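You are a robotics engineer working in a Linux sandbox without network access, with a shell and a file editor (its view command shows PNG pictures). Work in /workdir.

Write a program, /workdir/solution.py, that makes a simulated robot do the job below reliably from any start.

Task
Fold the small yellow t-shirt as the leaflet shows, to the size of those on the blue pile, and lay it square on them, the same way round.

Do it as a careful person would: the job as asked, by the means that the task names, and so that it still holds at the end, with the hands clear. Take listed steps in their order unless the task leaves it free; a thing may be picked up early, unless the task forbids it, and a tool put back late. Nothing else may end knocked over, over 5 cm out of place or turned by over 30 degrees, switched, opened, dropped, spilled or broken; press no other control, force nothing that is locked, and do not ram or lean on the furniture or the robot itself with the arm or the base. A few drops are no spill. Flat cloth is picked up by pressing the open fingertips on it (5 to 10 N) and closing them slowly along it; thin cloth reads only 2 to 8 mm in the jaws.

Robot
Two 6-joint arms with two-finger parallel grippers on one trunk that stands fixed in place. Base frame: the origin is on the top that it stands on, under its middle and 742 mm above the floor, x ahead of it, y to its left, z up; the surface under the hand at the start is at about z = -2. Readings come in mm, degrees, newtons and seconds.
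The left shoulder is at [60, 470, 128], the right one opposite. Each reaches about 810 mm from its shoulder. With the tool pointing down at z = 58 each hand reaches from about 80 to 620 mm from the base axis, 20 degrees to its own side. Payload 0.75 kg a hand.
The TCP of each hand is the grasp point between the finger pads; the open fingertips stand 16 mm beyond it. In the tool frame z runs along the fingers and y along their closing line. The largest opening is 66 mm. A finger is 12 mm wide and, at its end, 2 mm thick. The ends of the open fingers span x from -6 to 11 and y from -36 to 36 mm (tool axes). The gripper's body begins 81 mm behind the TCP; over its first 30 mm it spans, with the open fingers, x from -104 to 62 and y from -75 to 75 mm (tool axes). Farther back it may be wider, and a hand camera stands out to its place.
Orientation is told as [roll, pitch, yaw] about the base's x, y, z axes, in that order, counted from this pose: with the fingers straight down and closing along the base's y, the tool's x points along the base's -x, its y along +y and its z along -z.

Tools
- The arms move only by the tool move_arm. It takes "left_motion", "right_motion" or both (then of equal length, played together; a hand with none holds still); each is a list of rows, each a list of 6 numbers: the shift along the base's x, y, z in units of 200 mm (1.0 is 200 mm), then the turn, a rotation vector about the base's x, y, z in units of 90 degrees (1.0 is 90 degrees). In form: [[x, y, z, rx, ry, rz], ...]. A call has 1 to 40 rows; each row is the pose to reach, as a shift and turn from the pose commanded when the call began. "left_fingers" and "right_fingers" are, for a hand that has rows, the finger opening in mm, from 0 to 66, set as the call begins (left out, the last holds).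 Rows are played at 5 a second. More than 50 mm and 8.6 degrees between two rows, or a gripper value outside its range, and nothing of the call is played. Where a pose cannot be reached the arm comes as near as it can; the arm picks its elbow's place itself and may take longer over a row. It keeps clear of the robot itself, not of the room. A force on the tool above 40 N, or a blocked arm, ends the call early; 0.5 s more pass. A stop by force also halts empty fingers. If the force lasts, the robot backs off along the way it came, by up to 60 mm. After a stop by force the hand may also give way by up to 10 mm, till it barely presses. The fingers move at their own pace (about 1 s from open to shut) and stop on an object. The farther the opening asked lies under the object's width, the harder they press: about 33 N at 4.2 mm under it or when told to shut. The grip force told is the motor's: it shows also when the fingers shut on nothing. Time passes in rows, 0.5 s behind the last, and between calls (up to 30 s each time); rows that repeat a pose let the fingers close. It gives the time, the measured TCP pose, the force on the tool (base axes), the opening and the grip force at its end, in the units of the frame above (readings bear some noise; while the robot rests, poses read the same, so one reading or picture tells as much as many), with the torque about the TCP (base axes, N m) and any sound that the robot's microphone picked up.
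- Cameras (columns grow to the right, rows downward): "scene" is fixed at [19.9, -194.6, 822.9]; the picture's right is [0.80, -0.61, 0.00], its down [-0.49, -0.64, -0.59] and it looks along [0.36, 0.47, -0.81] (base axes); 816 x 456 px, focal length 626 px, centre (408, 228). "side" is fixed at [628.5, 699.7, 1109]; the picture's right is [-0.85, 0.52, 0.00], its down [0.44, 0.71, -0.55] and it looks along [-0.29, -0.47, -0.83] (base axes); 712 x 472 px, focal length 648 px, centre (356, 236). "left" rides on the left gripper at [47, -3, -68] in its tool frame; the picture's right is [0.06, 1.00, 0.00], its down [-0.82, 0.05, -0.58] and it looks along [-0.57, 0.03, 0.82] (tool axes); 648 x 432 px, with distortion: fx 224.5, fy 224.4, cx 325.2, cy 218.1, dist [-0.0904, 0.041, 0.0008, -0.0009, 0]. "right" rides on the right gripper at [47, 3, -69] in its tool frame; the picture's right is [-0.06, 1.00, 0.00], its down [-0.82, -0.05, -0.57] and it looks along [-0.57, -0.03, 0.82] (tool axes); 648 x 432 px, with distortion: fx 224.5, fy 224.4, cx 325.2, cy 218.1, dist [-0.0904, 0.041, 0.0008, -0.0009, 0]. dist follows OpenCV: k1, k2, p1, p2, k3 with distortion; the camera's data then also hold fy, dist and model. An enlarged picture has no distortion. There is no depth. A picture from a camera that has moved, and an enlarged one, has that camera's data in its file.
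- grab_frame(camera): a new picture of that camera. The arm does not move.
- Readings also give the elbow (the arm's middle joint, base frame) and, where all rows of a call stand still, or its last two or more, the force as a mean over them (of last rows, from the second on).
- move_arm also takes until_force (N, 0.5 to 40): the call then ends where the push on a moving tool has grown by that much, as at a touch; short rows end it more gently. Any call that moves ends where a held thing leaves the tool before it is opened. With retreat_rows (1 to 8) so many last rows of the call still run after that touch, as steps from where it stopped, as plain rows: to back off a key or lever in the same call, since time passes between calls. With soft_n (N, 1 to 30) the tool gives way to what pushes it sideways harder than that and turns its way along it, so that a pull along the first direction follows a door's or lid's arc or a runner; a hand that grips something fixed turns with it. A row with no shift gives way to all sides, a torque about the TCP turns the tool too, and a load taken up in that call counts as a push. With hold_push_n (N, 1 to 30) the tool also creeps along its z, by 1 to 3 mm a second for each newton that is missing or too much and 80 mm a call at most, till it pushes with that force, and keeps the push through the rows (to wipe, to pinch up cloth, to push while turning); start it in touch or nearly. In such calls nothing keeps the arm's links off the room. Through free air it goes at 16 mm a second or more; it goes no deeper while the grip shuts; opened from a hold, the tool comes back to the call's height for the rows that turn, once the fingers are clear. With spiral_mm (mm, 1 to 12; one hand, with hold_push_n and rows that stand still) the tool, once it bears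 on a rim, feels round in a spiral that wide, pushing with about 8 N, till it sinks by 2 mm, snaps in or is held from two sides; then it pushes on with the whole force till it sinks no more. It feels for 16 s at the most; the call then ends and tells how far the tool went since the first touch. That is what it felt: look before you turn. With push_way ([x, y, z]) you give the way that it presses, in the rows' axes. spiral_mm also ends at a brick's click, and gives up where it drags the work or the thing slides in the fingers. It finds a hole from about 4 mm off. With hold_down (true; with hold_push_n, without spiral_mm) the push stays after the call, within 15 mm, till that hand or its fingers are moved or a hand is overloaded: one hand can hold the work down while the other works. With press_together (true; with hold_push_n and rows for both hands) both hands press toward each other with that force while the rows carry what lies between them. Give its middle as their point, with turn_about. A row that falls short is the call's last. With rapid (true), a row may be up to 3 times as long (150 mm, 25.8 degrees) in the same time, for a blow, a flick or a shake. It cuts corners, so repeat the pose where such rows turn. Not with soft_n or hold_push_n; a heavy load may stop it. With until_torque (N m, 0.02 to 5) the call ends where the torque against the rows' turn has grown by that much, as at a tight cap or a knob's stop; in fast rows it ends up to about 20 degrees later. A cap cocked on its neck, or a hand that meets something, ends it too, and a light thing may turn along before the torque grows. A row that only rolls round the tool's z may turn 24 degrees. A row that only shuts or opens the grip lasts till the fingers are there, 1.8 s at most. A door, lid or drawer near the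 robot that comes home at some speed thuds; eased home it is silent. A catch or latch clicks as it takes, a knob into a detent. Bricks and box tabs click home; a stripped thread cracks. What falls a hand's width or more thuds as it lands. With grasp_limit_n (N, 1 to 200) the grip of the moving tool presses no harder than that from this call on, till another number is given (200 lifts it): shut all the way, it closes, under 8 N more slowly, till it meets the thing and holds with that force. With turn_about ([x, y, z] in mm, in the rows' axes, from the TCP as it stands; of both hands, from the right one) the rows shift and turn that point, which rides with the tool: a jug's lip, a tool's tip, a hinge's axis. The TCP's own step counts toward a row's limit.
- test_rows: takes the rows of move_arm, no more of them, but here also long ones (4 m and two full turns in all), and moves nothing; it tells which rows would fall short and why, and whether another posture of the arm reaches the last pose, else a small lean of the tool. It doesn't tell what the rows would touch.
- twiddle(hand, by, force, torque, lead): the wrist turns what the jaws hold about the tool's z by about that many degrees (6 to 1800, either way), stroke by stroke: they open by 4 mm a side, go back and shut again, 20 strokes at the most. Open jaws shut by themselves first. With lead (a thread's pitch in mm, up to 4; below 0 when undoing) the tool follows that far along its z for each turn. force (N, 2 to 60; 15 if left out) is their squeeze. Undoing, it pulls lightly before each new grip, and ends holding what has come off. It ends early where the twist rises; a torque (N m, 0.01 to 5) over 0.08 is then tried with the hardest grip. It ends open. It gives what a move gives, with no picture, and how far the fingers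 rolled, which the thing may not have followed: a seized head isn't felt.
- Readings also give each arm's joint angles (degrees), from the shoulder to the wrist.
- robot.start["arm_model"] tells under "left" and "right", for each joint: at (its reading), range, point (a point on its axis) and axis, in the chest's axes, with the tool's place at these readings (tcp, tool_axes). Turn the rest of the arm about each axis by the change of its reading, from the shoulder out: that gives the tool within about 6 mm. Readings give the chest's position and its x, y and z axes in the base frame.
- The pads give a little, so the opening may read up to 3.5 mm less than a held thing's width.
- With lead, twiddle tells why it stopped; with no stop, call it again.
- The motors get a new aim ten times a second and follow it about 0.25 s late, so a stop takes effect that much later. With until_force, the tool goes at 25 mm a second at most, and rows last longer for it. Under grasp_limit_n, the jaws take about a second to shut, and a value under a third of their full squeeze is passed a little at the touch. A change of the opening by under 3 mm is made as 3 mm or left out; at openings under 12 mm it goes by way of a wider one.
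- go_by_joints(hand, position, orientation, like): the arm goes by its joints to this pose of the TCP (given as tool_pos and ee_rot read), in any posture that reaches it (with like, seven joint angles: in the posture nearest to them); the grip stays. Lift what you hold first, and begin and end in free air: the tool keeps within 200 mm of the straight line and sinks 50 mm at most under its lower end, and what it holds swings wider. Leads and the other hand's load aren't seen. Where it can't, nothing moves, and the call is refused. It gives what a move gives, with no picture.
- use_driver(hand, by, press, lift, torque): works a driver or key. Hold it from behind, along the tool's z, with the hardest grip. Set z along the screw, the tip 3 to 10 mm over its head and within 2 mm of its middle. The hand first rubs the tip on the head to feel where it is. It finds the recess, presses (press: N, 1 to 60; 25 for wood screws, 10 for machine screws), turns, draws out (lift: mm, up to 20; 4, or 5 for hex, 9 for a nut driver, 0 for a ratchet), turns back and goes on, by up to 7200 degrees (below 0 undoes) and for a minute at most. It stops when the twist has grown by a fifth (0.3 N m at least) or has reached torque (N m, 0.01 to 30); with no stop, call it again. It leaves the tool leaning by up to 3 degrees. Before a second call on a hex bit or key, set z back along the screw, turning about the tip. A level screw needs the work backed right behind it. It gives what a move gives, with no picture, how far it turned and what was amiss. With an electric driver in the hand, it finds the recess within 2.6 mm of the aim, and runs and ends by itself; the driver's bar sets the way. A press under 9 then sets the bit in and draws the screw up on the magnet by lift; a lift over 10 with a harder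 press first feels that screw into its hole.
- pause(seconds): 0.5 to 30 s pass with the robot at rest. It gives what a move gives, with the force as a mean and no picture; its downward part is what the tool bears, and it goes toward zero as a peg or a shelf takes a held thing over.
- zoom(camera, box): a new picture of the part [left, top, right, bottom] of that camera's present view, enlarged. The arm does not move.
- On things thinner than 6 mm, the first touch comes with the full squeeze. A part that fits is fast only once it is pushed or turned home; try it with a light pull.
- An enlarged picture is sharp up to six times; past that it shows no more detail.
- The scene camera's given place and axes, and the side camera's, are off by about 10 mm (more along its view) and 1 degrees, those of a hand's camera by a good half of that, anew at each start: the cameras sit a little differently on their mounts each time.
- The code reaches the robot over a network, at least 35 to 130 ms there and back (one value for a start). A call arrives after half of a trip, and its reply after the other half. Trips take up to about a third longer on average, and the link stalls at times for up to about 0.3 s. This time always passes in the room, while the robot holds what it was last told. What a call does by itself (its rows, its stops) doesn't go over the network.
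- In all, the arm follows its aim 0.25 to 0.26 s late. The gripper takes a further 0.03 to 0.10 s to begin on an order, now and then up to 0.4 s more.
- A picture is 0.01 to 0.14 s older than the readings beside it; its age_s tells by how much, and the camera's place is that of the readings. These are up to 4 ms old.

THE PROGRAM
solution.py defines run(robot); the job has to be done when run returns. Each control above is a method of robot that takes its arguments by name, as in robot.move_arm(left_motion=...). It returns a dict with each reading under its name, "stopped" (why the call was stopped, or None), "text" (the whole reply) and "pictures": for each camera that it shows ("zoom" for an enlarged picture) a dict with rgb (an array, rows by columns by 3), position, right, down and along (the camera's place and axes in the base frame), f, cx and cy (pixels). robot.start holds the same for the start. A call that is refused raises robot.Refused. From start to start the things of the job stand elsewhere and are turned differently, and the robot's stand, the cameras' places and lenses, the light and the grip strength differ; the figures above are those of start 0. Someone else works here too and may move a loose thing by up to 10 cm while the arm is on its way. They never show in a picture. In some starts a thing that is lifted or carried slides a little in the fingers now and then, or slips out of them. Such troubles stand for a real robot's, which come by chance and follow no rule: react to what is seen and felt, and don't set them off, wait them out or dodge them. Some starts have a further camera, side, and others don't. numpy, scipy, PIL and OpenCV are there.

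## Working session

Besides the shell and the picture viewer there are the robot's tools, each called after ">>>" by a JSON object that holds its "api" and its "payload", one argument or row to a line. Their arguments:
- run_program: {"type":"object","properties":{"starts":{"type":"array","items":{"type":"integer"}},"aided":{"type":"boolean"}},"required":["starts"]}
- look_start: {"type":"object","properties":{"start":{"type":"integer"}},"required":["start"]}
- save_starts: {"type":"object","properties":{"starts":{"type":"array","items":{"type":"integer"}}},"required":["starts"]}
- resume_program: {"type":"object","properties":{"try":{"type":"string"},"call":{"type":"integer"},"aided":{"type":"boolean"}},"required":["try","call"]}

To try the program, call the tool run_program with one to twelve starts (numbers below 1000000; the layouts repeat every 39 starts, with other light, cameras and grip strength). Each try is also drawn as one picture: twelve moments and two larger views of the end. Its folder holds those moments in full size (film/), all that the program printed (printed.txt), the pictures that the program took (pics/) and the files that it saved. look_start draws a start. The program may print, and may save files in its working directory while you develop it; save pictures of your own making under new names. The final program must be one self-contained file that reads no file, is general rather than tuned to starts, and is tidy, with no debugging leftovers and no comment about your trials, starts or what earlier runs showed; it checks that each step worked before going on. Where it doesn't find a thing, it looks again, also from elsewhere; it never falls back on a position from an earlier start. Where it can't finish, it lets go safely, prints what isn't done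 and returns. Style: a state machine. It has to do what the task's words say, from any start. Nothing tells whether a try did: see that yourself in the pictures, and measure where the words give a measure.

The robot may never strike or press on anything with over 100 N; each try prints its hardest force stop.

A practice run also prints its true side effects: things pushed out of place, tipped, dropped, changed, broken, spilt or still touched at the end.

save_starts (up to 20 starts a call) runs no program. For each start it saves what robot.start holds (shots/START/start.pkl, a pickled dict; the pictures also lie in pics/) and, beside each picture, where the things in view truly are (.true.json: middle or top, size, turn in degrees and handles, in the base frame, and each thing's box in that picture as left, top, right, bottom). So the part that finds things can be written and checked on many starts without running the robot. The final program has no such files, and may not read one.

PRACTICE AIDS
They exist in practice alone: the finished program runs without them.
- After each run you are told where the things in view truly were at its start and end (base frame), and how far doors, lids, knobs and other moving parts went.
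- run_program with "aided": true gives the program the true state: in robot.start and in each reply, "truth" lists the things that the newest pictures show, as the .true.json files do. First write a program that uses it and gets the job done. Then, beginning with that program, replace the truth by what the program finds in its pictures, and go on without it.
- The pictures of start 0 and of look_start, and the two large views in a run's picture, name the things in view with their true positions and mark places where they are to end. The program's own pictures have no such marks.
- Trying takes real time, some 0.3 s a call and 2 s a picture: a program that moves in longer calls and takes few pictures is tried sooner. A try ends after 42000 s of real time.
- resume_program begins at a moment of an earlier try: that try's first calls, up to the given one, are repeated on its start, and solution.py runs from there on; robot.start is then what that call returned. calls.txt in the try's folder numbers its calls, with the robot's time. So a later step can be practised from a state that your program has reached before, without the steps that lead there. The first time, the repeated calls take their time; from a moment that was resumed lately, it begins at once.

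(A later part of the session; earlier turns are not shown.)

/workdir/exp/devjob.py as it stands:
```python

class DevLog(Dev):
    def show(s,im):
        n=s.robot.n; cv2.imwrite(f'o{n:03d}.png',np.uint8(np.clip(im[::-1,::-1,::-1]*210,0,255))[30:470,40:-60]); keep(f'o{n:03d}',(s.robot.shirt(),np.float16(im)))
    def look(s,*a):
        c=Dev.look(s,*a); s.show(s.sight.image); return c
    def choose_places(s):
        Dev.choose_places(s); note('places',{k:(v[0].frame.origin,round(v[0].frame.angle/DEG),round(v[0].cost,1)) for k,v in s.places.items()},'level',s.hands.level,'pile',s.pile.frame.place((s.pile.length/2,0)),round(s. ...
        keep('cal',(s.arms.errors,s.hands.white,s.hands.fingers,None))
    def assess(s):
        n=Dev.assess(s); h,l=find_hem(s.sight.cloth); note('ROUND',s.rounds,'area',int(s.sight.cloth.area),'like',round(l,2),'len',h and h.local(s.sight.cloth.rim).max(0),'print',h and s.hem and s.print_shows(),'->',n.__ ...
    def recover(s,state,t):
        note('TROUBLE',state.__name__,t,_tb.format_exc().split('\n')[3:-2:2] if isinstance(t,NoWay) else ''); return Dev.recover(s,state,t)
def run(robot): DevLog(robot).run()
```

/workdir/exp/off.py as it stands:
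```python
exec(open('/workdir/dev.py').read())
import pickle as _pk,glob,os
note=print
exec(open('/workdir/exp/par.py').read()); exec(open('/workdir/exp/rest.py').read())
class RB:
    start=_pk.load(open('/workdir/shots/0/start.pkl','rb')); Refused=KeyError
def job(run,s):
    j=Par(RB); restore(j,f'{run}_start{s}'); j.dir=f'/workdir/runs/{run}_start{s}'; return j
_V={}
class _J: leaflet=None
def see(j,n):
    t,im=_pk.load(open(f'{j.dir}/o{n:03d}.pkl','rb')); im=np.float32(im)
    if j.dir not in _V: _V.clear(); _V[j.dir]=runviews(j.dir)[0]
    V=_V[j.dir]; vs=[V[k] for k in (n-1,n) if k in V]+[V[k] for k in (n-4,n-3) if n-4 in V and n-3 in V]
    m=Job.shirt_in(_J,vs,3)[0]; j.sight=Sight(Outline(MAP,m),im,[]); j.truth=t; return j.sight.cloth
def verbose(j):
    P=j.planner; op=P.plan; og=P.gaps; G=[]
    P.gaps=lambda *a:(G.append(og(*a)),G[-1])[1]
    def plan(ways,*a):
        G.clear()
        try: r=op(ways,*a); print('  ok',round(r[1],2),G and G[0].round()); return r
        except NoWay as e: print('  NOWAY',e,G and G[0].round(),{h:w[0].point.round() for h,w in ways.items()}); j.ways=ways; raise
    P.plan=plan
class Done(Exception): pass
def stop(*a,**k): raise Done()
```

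View /workdir/v/a.png

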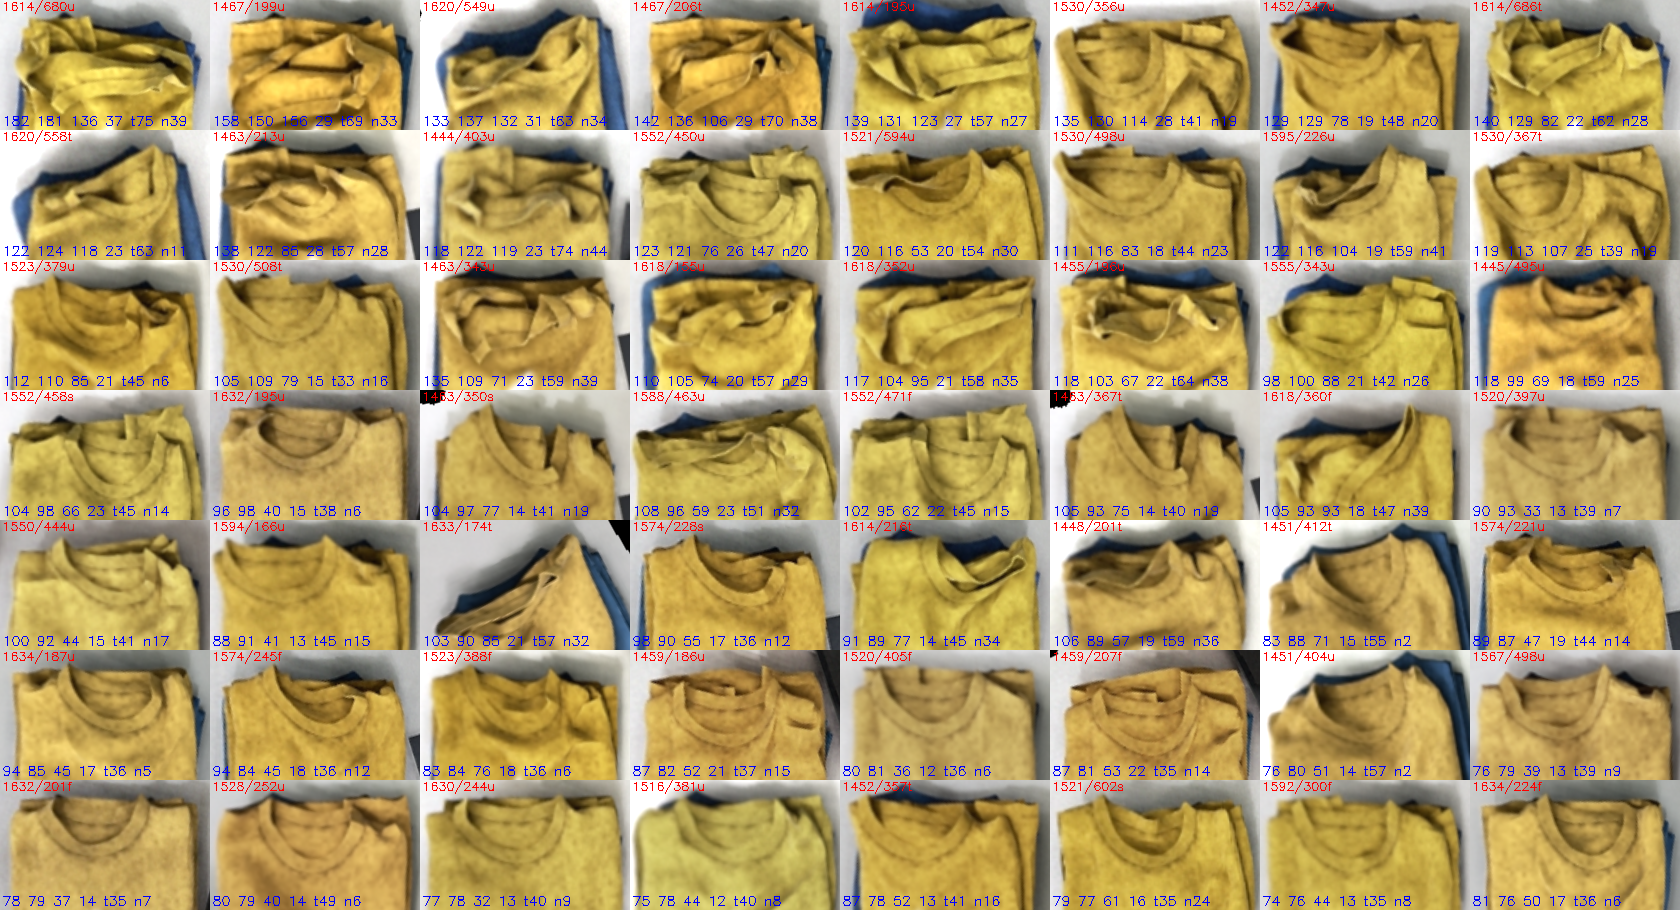

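```bash
cd /workdir && ls && wc -l src/*.py && cat src/80_job.py
```

```text
chain.py
crop.py
dev.py
ed.py
exp
fake.py
fin.py
fk.sh
folds.py
fseq.sh
geo.py
hems.py
looksel.py
mk.sh
mont.py
om.py
ov.py
pick.py
pics
replay.py
rounds.py
rowm.py
rows.py
runs
seq.sh
sh.sh
shots
solution.py
src
src_014
src_016
src_017
src_018
src_019
src_020
src_021
src_022
src_023
src_024
src_025
src_026
src_027
src_028
st.py
st2.sh
start0
summ.py
tr.py
v
zo.py
    62 src/10_head.py
   103 src/20_kin.py
   126 src/30_view.py
   136 src/40_calib.py
   196 src/45_plan.py
   100 src/50_arms.py
   148 src/60_cloth.py
   142 src/65_room.py
   202 src/70_hands.py
   137 src/75_places.py
   869 src/80_job.py
  2221 total

# ---------------------------------------------------------------- the job

# The left hand's poses for the first look (the right's are mirrored): place, yaw, lean and its bearing.
FIRST_LOOKS = [((230, 250, 380), 0, 0, 0), ((290, 230, 330), 70, 10, 0), ((185, 235, 330), -60, 3, 0),
               ((220, 170, 280), -110, 10, 0), ((200, 200, 300), 0, 18, 90), ((170, 190, 280), 110, 10, 0),
               ((200, 190, 200), 30, 20, 0), ((230, 190, 300), 0, -12, 0)]
MOST_ROUNDS, MOST_FAILURES, MOST_LAYINGS = 55, 7, 6

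Sight = namedtuple("Sight", "cloth image views")
Grasp = namedtuple("Grasp", "point ridge")

# Laying the shirt down with two hands: the fingers' opening for the pinch, the widest gap between the
# hands, how far the shirt hangs down, how much of it is trailed out flat, and the fingers' lean at the end.
Lay = namedtuple("Lay", "opening gap hang trail lean")
SPREAD, FLAT = Lay(36, 470, 310, 310, 0.0), Lay(32, 298, 410, 415, 0.4)

# A fold: the fingers' opening, the arc's rise as a share of its radius, and the height and the opening
# at which the fingers let go.
Fold = namedtuple("Fold", "opening rise height release")
SIDE_FOLD, HEM_FOLD = Fold(32, 0.5, 18, 50), Fold(32, 0.6, 30, 50)

# One hand's part in a fold: from where to where, how much it matters that the jaws close along the
# fold's way, and whether it takes a sleeve.
Move = namedtuple("Move", "start end strict sleeve", defaults=(3.0, False))


def first_possible(attempt, options):
    """What the attempt gives for the first of the options that the arms can do."""
    for option in options:
        try:
            return attempt(option)
        except NoWay:
            continue
    raise NoWay("the arms can do it in none of the ways")


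def abreast(middle, across, gap, z, ridges, strict, lean=(0.0, 0.0)):
    """Stops for two hands that hold an edge between them; across is the bearing from right to left."""
    return {hand: Stop(at_height(middle + SIDE[hand] * gap / 2 * heading(across), z), ridges[hand] + across, strict,
                       False, lean) for hand in HANDS}


def round_the_mast(begin, end, count):
    """Evenly spaced points on a way for the middle between the hands that passes ahead of the robot's mast."""
    x, y = np.linspace(begin, end, 60).T
    x = np.where(abs(y) < 210, np.maximum(x, 150 * np.sqrt(abs(1 - (y / 210) ** 2))), x)
    gone = np.r_[0, np.cumsum(np.hypot(np.diff(x), np.diff(y)))]
    return np.column_stack([np.interp(between(0, gone[-1], count), gone, part) for part in (x, y)])


def by_hand(stops):
    return {hand: [pair[hand] for pair in stops] for hand in stops[0]}


def leftward(v):
    """The bearing of the line from the right hand to the left, counted so that it passes through +y."""
    return np.pi / 2 + wrap(bearing(v) - np.pi / 2)


class Job:
    """The state machine. Each state is a method that does one step, checks it and names the next state."""

    def __init__(self, robot):
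        self.robot, self.hands = robot, Hands(robot)
        self.planner, self.arms = self.hands.planner, self.hands.arms
        self.leaflet = self.leaflet_home = self.pile = self.sight = self.hem = self.packet = None
        self.pile_top, self.far_edge, self.rounds = 0.0, Frame((600, 0), 0.0), 0
        self.room, self.places, self.steps, self.failures = None, {}, [], 0
        self.last_held, self.least_span, self.tail, self.folded = [], 410, None, []
        self.hung_square, self.undone = False, "the shirt is not spread out"

    def run(self):
        state = self.look_around
        while state:
            if state != self.assess:
                self.steps.append(state)
            try:
                following = state()
                state, self.failures = following, self.failures * (state == self.assess)
            except (Trouble, self.robot.Refused) as trouble:
                self.failures += 1
                state = self.recover(state, trouble)
        print("Not done: " + self.undone if self.undone else "The shirt lies folded on the pile.")
        if self.leaflet_home:
            print("Not done: the leaflet is not back in its place")

    def steps_since(self, *states):
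        return list(itertools.takewhile(lambda step: step not in states, reversed(self.steps)))

    # ------------------------------------------------------------ getting to know the table

    def look_from(self, looks, take):
        views = []
        for point, yaw, lean, toward in looks:
            ways = {}
            for hand in HANDS:
                place = np.multiply(point, [1, SIDE[hand], 1])
                outward = azimuth(hand, place)
                axes = tool_axes(outward + SIDE[hand] * yaw * DEG, lean * DEG, outward + SIDE[hand] * toward * DEG)
                ways[hand] = [inverse(hand, place, axes)]
            self.hands.go(ways, OPEN, step=80)
            views += [take(hand) for hand in HANDS]
        return views

    def look_around(self):
        """Calibrates the hands' cameras, and finds the leaflet, the pile and the table."""
        hands = self.hands
        views = self.look_from(FIRST_LOOKS, self.arms.view)
        for hand in HANDS:
            own = [view for view in views if view.hand == hand]
            hands.fingers[hand], hands.white[hand] = finger_mask(own), table_white(own)
            for view in own:
                view.clear, view.white = ~grown(hands.fingers[hand], 3), hands.white[hand]
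        errors, points = calibrate(views, hands.fingers)
        if len(points) < 50 or max(abs(errors[hand] / ERROR_SPREAD).max() for hand in HANDS) > 8:
            raise Trouble("the pictures do not agree")
        self.arms.errors, self.planner.swivel_offset = errors, {hand: errors[hand][0] for hand in HANDS}
        for view in views:
            view.correct(errors[view.hand])
        self.pile = find_pile(views, 30.0)
        self.pile_top = self.pile and height_of(self.pile, points)
        if self.pile_top is None:
            raise Trouble("the pile is not found")
        self.set_leaflet(find_leaflet(views, points, 0.0))
        self.look_at_pile()
        self.feel_table(is_yellow(mosaic(views, ROOM, 10.0)))
        self.set_leaflet(find_leaflet(views, points, self.planner.table))
        if self.leaflet is None:
            self.far_edge = find_far_edge(views, self.planner.table)
        return self.make_room

    def set_leaflet(self, frame):
        """Without a leaflet ahead, the hands keep out of the unseen room behind the robot."""
        self.leaflet = frame
        self.planner.things["leaflet"] = (leaflet_box(frame, self.planner.table) if frame else
                                          Box(np.array([-300, 0, 120]), np.eye(3), (200, 400, 150)))

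    def set_pile(self, pile):
        self.pile, self.planner.things["pile"] = pile, pile_box(pile, self.pile_top + 5)

    def look_at_pile(self):
        for most_dent in (15, 15, 40):
            known = self.places and self.pile
            pile = (find_pile([self.view_of_pile()], self.pile_top, known)
                    or find_pile(self.look_from(FIRST_LOOKS[:4], self.hands.view), self.pile_top, known))
            if pile:
                moved = norm(middle_of(pile) - middle_of(self.pile))
                self.set_pile(pile)
                if moved < 25 and pile.dent < most_dent:
                    return
        raise Trouble("the pile is not found")

    def watch_pile(self, views):
        """Chooses the places anew if these views show all of the pile, and somewhere else."""
        with contextlib.suppress(Trouble):
            pile = find_pile(views, self.pile_top, self.pile)
            whole = pile and max(abs(pile.length - self.pile.length), abs(pile.width - self.pile.width), pile.dent) < 18
            if whole and norm(middle_of(pile) - middle_of(self.pile)) > 20:
                self.set_pile(self.pile._replace(frame=pile.frame))
                self.choose_places()

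    def view_of_pile(self):
        middle = at_height(middle_of(self.pile), self.pile_top)
        nearer = "left" if middle[1] > 0 else "right"

        def view(option):
            hand, distance, quarters = option
            posture = looking(hand, middle, distance, self.pile.frame.angle + quarters * np.pi / 2)
            if self.planner.clearance(hand, body(hand, posture, OPEN)) < 15:
                raise NoWay("no room for the camera")
            self.hands.travel({hand: [posture], OTHER[hand]: [parked(OTHER[hand])]}, OPEN)
            return self.hands.view(hand)

        return first_possible(view, itertools.product((nearer, OTHER[nearer]), (400, 360, 320), (1, -1, 0, 2)))

    def feel_table(self, shirt):
        """Each hand touches the bare table at a free spot."""
        room = Places(self.planner, Frame((370, 0), 0.0))
        free = np.minimum.reduce([room.tall, room.low + 30, ROOM.cell * ndimage.distance_transform_edt(~shirt) + 30])
        ways = {}
        for hand in HANDS:
            score = np.minimum(free, 90) - 0.1 * norm(ROOM.xy - [260, SIDE[hand] * 190])
            spot = ROOM.xy.reshape(-1, 2)[np.argmax(score - 100 * (SIDE[hand] * ROOM.xy[..., 1] < 110))]
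            ways[hand] = [Stop(at_height(spot, self.pile_top - 30), azimuth(hand, spot), 1.0, True)]
        self.hands.press({hand: path[0] for hand, path in self.hands.plan_anew(ways, 30)[0].items()}, 30)
        self.hands.level = {hand: self.hands.tips(hand)[2] for hand in HANDS}
        self.planner.table = np.mean(list(self.hands.level.values()))
        self.hands.nudge(dict.fromkeys(HANDS, 80 * UP))

    def choose_places(self):
        self.room = Places(self.planner, self.far_edge)
        collar_far = self.pile.frame.along[0] < 0
        self.places = {"rope": self.room.for_rope(), "spread": self.room.for_spread(collar_far),
                       "flat": self.room.for_flat(collar_far, self.pile.frame.origin[1] > 0)}

    def make_room(self):
        """Sets the leaflet back for the time being if the shirt could not lie flat before it."""
        if self.leaflet_home:
            self.look_at_leaflet()
        self.choose_places()
        if self.leaflet:
            now, back, cost = self.leaflet, Frame((515, self.leaflet.origin[1]), 0.0), self.places["flat"][0].cost
            self.set_leaflet(back)
            self.choose_places()
            self.set_leaflet(now)
            if cost - self.places["flat"][0].cost > 0.8:
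                self.leaflet_home = self.leaflet_home or now
                self.slide_leaflet(back)
            self.choose_places()
        return self.assess

    def look_at_leaflet(self):
        views = []
        for looks in ([FIRST_LOOKS[4], FIRST_LOOKS[6], FIRST_LOOKS[7]], FIRST_LOOKS[:3]):
            views += self.look_from(looks, self.hands.view)
            points = points_in_space(views)
            off_pile = box_distance(self.planner.things["pile"], at_height(points, self.pile_top)) > 20
            frame = find_leaflet(views, points[off_pile], self.planner.table)
            if frame:
                return self.set_leaflet(frame)
        raise Trouble("the leaflet is not found")

    def slide_leaflet(self, goal):
        """Takes the leaflet by its two side edges and slides it there, or as far as it goes lightly."""
        frames = [Frame(x[:2], x[2]) for x in np.linspace([*self.leaflet.origin, self.leaflet.angle],
                                                          [*goal.origin, goal.angle], 5)]

        def way(hand, dip, skew, roll):
            finger = turn([0, 0, SIDE[hand] * skew]) @ [0, -SIDE[hand] * np.cos(dip), -np.sin(dip)]
            side = roll * unit(np.cross([1, 0, 0], finger))
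            tool = np.column_stack([side, np.cross(finger, side), finger])
            path = []
            for frame, back in [(frames[0], 95), *((frame, 0) for frame in frames), (frames[-1], 70)]:
                card = spin(2, frame.angle) @ spin(1, CARD_LEAN)
                point = card @ ([0, SIDE[hand] * (CARD_HALF_WIDTH - 32), 105] - back * finger)
                path.append(inverse(hand, at_height(frame.origin, self.planner.table) + point, card @ tool))
            path = np.array(path)
            gap = self.planner.clearance(hand, body(hand, path[:1], 50)).min()
            return (min(joint_room(path).min(), 0.2) - 0.3 * skew - 0.02 * max(0, 10 - gap)
                    - 0.1 * abs(np.diff(path, axis=0)).max()), path

        paths = {hand: max((way(hand, dip * DEG, skew * DEG, roll) for dip in (22, 32) for skew in (0, 8, 16, 24)
                            for roll in (1, -1)), key=lambda found: found[0])[1] for hand in HANDS}
        paths = {hand: np.clip(path, JOINT_LOW, JOINT_HIGH) for hand, path in paths.items()}
        self.hands.travel({hand: [shifted(hand, path[0], [-90, 0, 70]), path[0]] for hand, path in paths.items()}, 56)
        try:
            self.hands.go({hand: path[1:2] for hand, path in paths.items()}, step=20)
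            self.hands.nudge(dict.fromkeys(HANDS, 0), 0, grasp_limit_n=14)
            held = self.leaflet.local(self.hands.middle())
            self.hands.go({hand: path[2:-1] for hand, path in paths.items()}, step=20, until_force=13)
            angle = bearing(self.hands.tips("left") - self.hands.tips("right")) - np.pi / 2
            self.set_leaflet(Frame(Frame(self.hands.middle(), angle).place(-held), angle))
        finally:
            self.hands.nudge(dict.fromkeys(HANDS, 0), 50, grasp_limit_n=200)
            self.hands.go({hand: [shifted(hand, self.arms.joints(hand), extra - 75 * self.arms.aim(hand)[1][:, 2])
                                  for extra in ([0, 0, 0], [-100, 0, 80])] for hand in HANDS})
        self.hands.travel({hand: [parked(hand)] for hand in HANDS}, OPEN)
        self.look_at_leaflet()

    # ------------------------------------------------------------ spreading the shirt out

    def look(self, height=4.0):
        """The shirt from above, looked for farther afield if it is not in the middle."""
        views, aside = [], -40 * np.sign(self.pile.frame.origin[1])
        for x, y in ((245, 155), (330, 400), (180, 170)):
            self.hands.travel({hand: [looking(hand, np.array([x, aside + SIDE[hand] * y, 0]), 450,
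                                              -SIDE[hand] * np.pi / 2)] for hand in HANDS}, OPEN)
            views += [self.hands.view(hand) for hand in HANDS]
            mask, seen = self.shirt_in(views, self.planner.table + height)
< truncated lines 334-666 >
...is drawn along.
        """
        if not self.folded:
            return -2 * self.pile_side(), (self.neck(self.hem) or 0.0) - 8 * self.pile_side()
        side = self.folded[0]
        u, v = self.hem.local(self.sight.cloth.rim).T
        return [side * np.clip((side * v)[abs(u - at) < 15].max(initial=0) - self.pile.width / 2 + less, -25, 25)
                for at, less in ((50, 6), (335, 3))]

    def fold_side(self):
        """Folds one side in by the hem's corner and the cuff, beginning with the side next to the pile."""
        self.undone = "the sides are not folded in"
        cloth, hem = self.sight.cloth, self.hem
        side = -self.folded[0] if self.folded else self.pile_side()
        low, high = self.middle_line()

        def over(point, middle, upward, share):
            u, v = hem.local(point)
            return point, hem.place((u + upward, middle + side * share * self.pile.width - (v - middle) / 2))

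        corner = Move(*over(cloth.inside(hem.place((28, side * HALF_HEM)), 8), low, -4, 0.79), strict=20)
        cuffs = [Move(*over(point, high, 10, 0.63), sleeve=True)
                 for point in np.linspace(self.cuff(side), hem.place((335, side * 150)), 4)]
        self.fold_over([[cuff, corner] for cuff in cuffs], -side * hem.across, SIDE_FOLD)
        self.folded.append(side)
        return self.check_side

    def find_folded(self):
        """Finds the shirt's frame anew from its creases and its straight edges."""
        cloth = self.look(7)
        rim = [along_polyline([(0, -60), (0, 60)], 12)]
        for side in (1, -1):
            v, end = (self.pile.width / 2, 380) if side in self.folded else (HALF_HEM + 3, 220)
            rim.append(along_polyline([(20, side * v), (end, side * v)], 12))
        self.hem, depths = cloth.fit(self.hem, np.concatenate(rim), 1.0)
        if np.median(abs(depths)) > 8:
            raise Trouble("the side did not fold straight")
        return cloth

    def check_side(self):
        cloth = self.find_folded()
        u, v = self.hem.local(cloth.rim).T
        if (self.folded[-1] * v).max() > self.pile.width / 2 + 22 and self.steps[-4:].count(self.tuck_in) < 2:
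            return self.tuck_in
        if len(self.folded) == 1:
            if self.make_way(need_of_side(-self.folded[0], True)):
                self.find_folded()
            return self.fold_side
        if abs(self.neck(self.hem) or 0) > 25:
            return self.assess
        for worth in (0.7, 5.0, 30.0):
            if not self.make_way(NEED_OF_HEM, worth):
                break
            self.find_folded()
        return self.fold_hem

    def tuck_in(self):
        """Lays in what still sticks out on the side just folded."""
        cloth, side = self.sight.cloth, self.folded[-1]
        point = cloth.inside(cloth.rim[np.argmax(side * self.hem.local(cloth.rim)[:, 1])], 8)
        u, v = self.hem.local(point)
        end = self.hem.place((325, side * np.clip(3 * (118 - side * v), -35, 35)) if u > 270 else (u, 35 * side))
        self.fold_over([[Move(point, end)]], -side * self.hem.across, SIDE_FOLD)
        return self.check_side

    def fold_hem(self):
        """Takes the hem up to the collar, so far that the packet gets the pile's length.

        The shirt slips toward the lifted hem, unless its collar hangs over the table's edge.
        """
        self.undone = "the hem is not folded up"
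        cloth, hem = self.sight.cloth, self.hem
        u, v = hem.local(cloth.rim).T
        at_hem, at_collar = np.r_[v[u < 25], 0], np.r_[v[abs(u - 360) < 10], 0]
        half, slip = np.clip(np.ptp(at_hem) / 2 - 16, 58, 68), 16 * (self.overhang() < 0)
        far = np.clip(u.max(), 424, 436) + 368 - slip - 2 * self.pile.length

        def move(side, aside):
            start = cloth.inside(hem.place((0, (at_hem.min() + at_hem.max()) / 2 + side * aside)), 9)
            end = far - hem.local(start)[0], (at_collar.min() + at_collar.max()) / 2 + side * (aside + 4)
            return Move(start, hem.place(end))

        self.fold_over([[move(side, half + wider) for side in (1, -1)] for wider in (0, 5, -5, 10)], hem.along, HEM_FOLD)
        self.make_way(NEED_OF_PACKET)
        return self.check_packet

    def check_packet(self):
        """On the table the packet is a little longer and narrower than it will be on the pile."""
        self.undone = "the shirt is not folded to the pile's size"
        self.look_at_pile()
        self.packet = fit_block(self.look(10), self.hem.angle)
        return self.carry_to_pile if self.off_size(12, -4, 1.15) < 14 + self.rounds / 6 else self.assess

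    def off_size(self, longer=4, wider=5, bulging=1.6):
        """How far the packet is from being square and this much larger than the pile's top."""
        packet, pile = self.packet, self.pile
        return max(abs(packet.length - longer - pile.length), abs(packet.width - wider - pile.width),
                   bulging * packet.bulge)

    # ------------------------------------------------------------ laying it on the pile

    def carry_stops(self, packet, held):
        """Stops that hang the packet up by these two places of its frame and lay it on the pile the other side up."""
        pile, top, frame = self.pile.frame, self.pile_top, packet.frame
        left = np.sign(frame.across[1])
        first, last = leftward(left * frame.across), leftward(-left * pile.across)
        (hang, off), (uneven, gap) = np.mean(held, 0), held[0] - held[1]
        gap, ridges, high, stops = max(122, abs(gap) - 3), dict.fromkeys(HANDS, 0.0), top + hang + 35, []
        for share in (0.15, 0.45, 0.75, 1):
            stops.append(abreast(frame.place((hang - 0.7 * hang * share ** 1.5, off)), first, gap, high * share,
                                 ridges, 2.0, (0.8 * share - 0.6) * frame.along))
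        touch, lie = np.array([-23, 12 * np.sign(pile.local((0, 0))[1]) - off]), np.array([hang, -off])
        for point, across in zip(round_the_mast(frame.place((0.3 * hang, off)), pile.place(touch), 7), between(first, last, 7)):
            stops.append(abreast(point, across, gap, high, ridges, 2.0, -0.5 * pile.along))
        for share in np.linspace(0, 1, 8):
            z = top + hang - 5 - (hang - 43) * share ** 1.25
            stops.append(abreast(pile.place(touch + share * (lie - touch)), last, gap, z, ridges, 3.0, -0.6 * pile.along))
        for pair, lying in zip(stops, np.r_[np.zeros(11), np.linspace(0, 1, 8)]):
            for hand, stop in pair.items():
                sag = self.hands.level[hand] - self.planner.table + give(hand, stop.point) / 2 - 4
                stop.point[:] += SIDE[hand] * uneven / 2 * at_height(lying * pile.along, 1 - lying) + sag * UP
        return by_hand(stops)

    def carry_to_pile(self):
        """Hangs the packet from all layers of its collar end, which keeps its folds shut, and lays it on the pile."""
        self.undone = "the shirt is not on the pile"
        hands, packet, frame = self.hands, self.packet, self.packet.frame
        past_hem = max(55, 2 * packet.length - 395)
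        opening = min(past_hem, OPEN)
        u, v = frame.local(self.sight.cloth.rim).T

        def plan(across):
            held = np.array([(u[abs(v - place) < 8].max(initial=packet.length - 35) + 6 - past_hem, place)
                             for place in np.sign(frame.across[1]) * np.array(across)])
            grips = {hand: Stop(at_height(frame.place(place + (opening / 2, 0)), hands.level[hand] + 4),
                                frame.angle + np.pi / 2, 3.0, True, slope=-0.15 * frame.along)
                     for hand, place in zip(HANDS, held)}
            ways = self.carry_stops(packet, held)
            return hands.plan_anew({hand: [grips[hand]._replace(yaw=way[0].yaw), *way] for hand, way in ways.items()},
                                   opening)[0]

        paths = first_possible(plan, [(64, -64), (69, -69), (40, -70), (70, -40)])
        paths = hands.pinch(paths, opening, dict.fromkeys(HANDS, -frame.along))
        ways = self.carry_stops(packet, frame.local([
            hands.tips(hand) + opening / 2 * hands.jaws_toward(hand, -frame.along) for hand in HANDS]))
        paths = np.stack([hands.eased_apart([paths[hand][k] for hand in HANDS], [ways[hand][k].point for hand in HANDS])
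                          for k in range(19)], 1)
        for begin, end, step in ((0, 12, 45), (12, 19, 30)):
            hands.go(dict(zip(HANDS, paths[:, begin:end])), step=step)
            hands.settle({hand: way[end - 1].point for hand, way in ways.items()}, 3)
        hands.let_uncurl(HANDS, OPEN, self.pile.frame.along)
        return self.check_pile

    def check_pile(self):
        """Measures the shirt on the pile and chooses what is still to be put right."""
        view, z = self.view_of_pile(), self.pile_top + 20
        self.sight = Sight(Outline(MAP, convex(self.shirt_in([view], z)[0])), mosaic([view], MAP, z), [view])
        self.set_pile(pile_under(view, self.pile, self.pile_top))
        self.undone = "the shirt is not folded neatly"
        pile, packet = with_rim(self.pile), fit_block(self.sight.cloth, self.pile.frame.angle)
        self.packet, since = packet, self.steps_since(self.carry_to_pile)
        if not self.print_shows() or self.off_size() > 35:
            return self.take_off
        if self.uncurl not in since:
            return self.uncurl
        if self.off_size() > 25 or abs(find_collar(self.sight.image, packet)) > 20 + self.rounds / 10:
            return self.take_off
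        self.undone = "the shirt does not lie square on the pile"
        off = pile.frame.local(corners_of(packet)) - pile.frame.local(corners_of(pile))
        short, aside = off[:2].mean(0)
        tolerance, tries = (14, 1) if short < -3 else (10, 2)
        if abs(off).max() > tolerance and max(short, abs(aside)) > 4 and since.count(self.square_up) < tries:
            return self.square_up
        if max(abs(off).max() - 1, self.off_size()) > 15 + self.rounds / 15:
            return self.take_off
        self.undone = None
        return self.finish

    def on_packet(self, local, slope):
        """A stop for pressing on the shirt on the pile with the jaws lengthwise."""
        frame = self.packet.frame
        return Stop(at_height(frame.place(local), self.pile_top + 12), frame.angle + np.pi / 2, 3.0, True,
                    slope=slope * frame.along)

    def uncurl(self):
        """Holds the chest down with one finger of each hand and strokes the collar end flat with the other."""
        hands, along = self.hands, self.packet.frame.along
        paths = first_possible(
            lambda across: self.share_out(across, lambda hand, v: [self.on_packet((self.packet.length - 58, v), 0.17)], 40),
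            [(60, -60), (0,), (45,), (-45,)])
        hands.press({hand: path[0] for hand, path in paths.items()}, 12)
        hands.keep_one_finger(paths, OPEN, along)
        self.arms.play({hand: [shifted(hand, self.arms.joints(hand), at_height(on * along, rise))
                               for on, rise in ((0, 15), (10, 35), (15, 70))] for hand in paths})
        return self.check_pile

    def square_up(self):
        """Takes the shirt by its folded end, or over the pile if that end hangs down, and draws it to the pile's end."""
        hands, frame, pile = self.hands, self.packet.frame, with_rim(self.pile)
        short = pile.frame.local(frame.origin)[0]
        inset = 24 - short if short < -3 else 12
        paths = first_possible(
            lambda across: self.share_out([across], lambda hand, v: [self.on_packet((inset, v), 0.0)], 36),
            (0, 30, -30, 55, -55))
        hands.press({hand: path[0] for hand, path in paths.items()}, 36)
        hands.keep_one_finger(paths, 0, frame.along)
        shift = pile.frame.place((min((pile.length - self.packet.length) / 2, short, 4), 0)) - frame.origin
        goals = {hand: hands.tips(hand) + at_height(shift, 14.0) for hand in paths}
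        hands.nudge({hand: (give(hand, goal) + 16) * UP for hand, goal in goals.items()})
        hands.settle(goals, 4)
        hands.let_uncurl(paths, 40, -frame.along)
        return self.check_pile

    def take_off(self):
        """Lifts the shirt straight up off the pile by a corner of its collar end, to fold it anew."""
        if self.steps.count(self.carry_to_pile) >= MOST_LAYINGS or self.rounds > MOST_ROUNDS - 14:
            return self.finish
        tips = sorted(corners_of(self.packet)[2:], key=lambda tip: abs(tip[1]))
        return self.hang_from([Grasp(self.sight.cloth.inside(tip, 30), self.packet.frame.angle) for tip in tips], 330)

    # ------------------------------------------------------------ ending

    def put_down(self):
        """Lets the shirt hang from one hand, lays it on the free part of the table and gets the hands clear."""
        hands = self.hands
        holders = sorted((hand for hand in hands.holding if self.arms.opening(hand) >= 0.5),
                         key=lambda hand: SIDE[hand] * self.pile.frame.origin[1])[:1]
        hands.holding = set(holders)
        hands.let_go([hand for hand in HANDS if hand not in holders])
        for hand in holders:
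            hands.travel({OTHER[hand]: [parked(OTHER[hand])]})
            hands.go(first_possible(lambda place: hands.plan_on(
                {hand: self.rope_stops(hand, hands.tips(hand) + 30 * UP, 0.0, place)}), self.places["rope"][:4]), step=70)
            hands.let_go([hand])

    def recover(self, state, trouble):
        """Lets go safely after a step has failed, and names the state that takes a new look."""
        print("%s: %s" % (state.__name__, str(trouble)[:80]))
        try:
            self.put_down()
        except (Trouble, self.robot.Refused):
            self.hands.holding = set()
            with contextlib.suppress(self.robot.Refused):
                self.arms.play({hand: [shifted(hand, self.arms.joints(hand), 40 * UP)] for hand in HANDS}, 30)
        if state == self.finish:
            return self.finish if self.steps.count(state) < 3 else None
        if not self.places:
            return self.look_around if self.failures < 3 else None
        if self.failures > MOST_FAILURES:
            return self.finish
        if state in (self.make_room, self.check_packet, self.check_pile) and self.failures < 2:
            return state
        return self.check_pile if state in (self.uncurl, self.square_up) else self.assess

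    def finish(self):
        """Puts the leaflet back where it stood and takes the hands clear."""
        if self.leaflet_home:
            self.look_at_leaflet()
            self.slide_leaflet(self.leaflet_home)
            if norm(self.leaflet.origin - self.leaflet_home.origin) > 25:
                raise Trouble("the leaflet is not back in its place")
            self.leaflet_home = None
        self.hands.travel({hand: [parked(hand)] for hand in HANDS}, OPEN)


def run(robot):
    Job(robot).run()
```

```bash
cd /workdir && cat /tmp/q22.py; cat mk.sh; cat ed.py; cat fk.sh
```

```text
exec(open('/workdir/exp/off.py').read())
R=[]
for name,what,im,b,nk,top in pickle.load(open('/tmp/laid.pkl','rb')):
    blk=Block(Frame(b[0],b[1]),*b[2:]); im=np.float32(im)
    shade=np.log(im[...,0]+0.02); Y=ndimage.binary_fill_holes(largest_part(is_yellow(im)))
    u,v=np.moveaxis(blk.frame.local(MAP.xy),-1,0)
    inner=grown(Y,-3)&(u>blk.length-95)
    w=np.float32(inner); G=lambda s:cv2.GaussianBlur(shade*w,(0,0),s)/(cv2.GaussianBlur(w,(0,0),s)+1e-6)
    d=(G(1.3)-G(4.5))
    out=inner&(((u-blk.length)/48)**2+(v/45)**2>1)
    f=[d[inner].std(),d[out].std(),d[inner&(u<blk.length-48)].std(),np.median(abs(shade-G(1.5))[inner])]
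    uu,vv=np.meshgrid(np.arange(15,-115,-1.),np.arange(105,-105,-1.),indexing='ij'); P=blk.frame.place(np.stack([uu+blk.length,vv],-1))
    c=np.stack([MAP.sample(im[...,k],P) for k in (2,1,0)],-1); c=np.uint8(np.clip(c/np.median(c[...,2])*190,0,255)).copy()
    cv2.putText(c,'%d %d %d %d t%d n%d'%(*(1000*np.array(f)),top,nk[2]),(2,125),0,.45,(255,0,0)); cv2.putText(c,name[4:]+what[0],(2,10),0,.4,(0,0,255))
    R.append((f,c,name,what,nk,top))
K=int(sys.argv[1]); R.sort(key=lambda r:-r[0][K]); ims=[r[1] for r in R[:56]]
cv2.imwrite('v/a.png',np.vstack([np.hstack(ims[i:i+8]) for i in range(0,56,8)]))
for k in range(3): print(k,''.join('X' if r[4][2]>26 or r[5]>50 else 'x' if r[5]>45 else '.' for r in sorted(R,key=lambda r:-r[0][k])))
#!/bin/sh
cat src/[0-9]*.py exp/par.py exp/rest.py exp/$1.py exp/devjob.py exp/devtail.py > solution.py
def sub(f,a,b):
    import glob
    f=glob.glob('/workdir/src/'+f+'*')[0] if f[0].isdigit() else f
    s=open(f).read(); assert s.count(a)==1,(f,a,s.count(a)); open(f,'w').write(s.replace(a,b))

def cut(f,a,b,new):
    import glob
    f=glob.glob('/workdir/src/'+f+'*')[0] if f[0].isdigit() else f
    s=open(f).read(); assert s.count(a)==1,(f,a,s.count(a)); i=s.index(a); j=s.index(b,i); open(f,'w').write(s[:i]+new+s[j:])
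#!/bin/bash
# dry runs, two at a time
printf '%s\n' "$@" | xargs -P2 -I{} sh -c 'OMP_NUM_THREADS=1 timeout 100 python3 fake.py {} 2>&1 | uniq | cut -c1-200 | tail -n 4 | sed "s/^/{}: /"'
```

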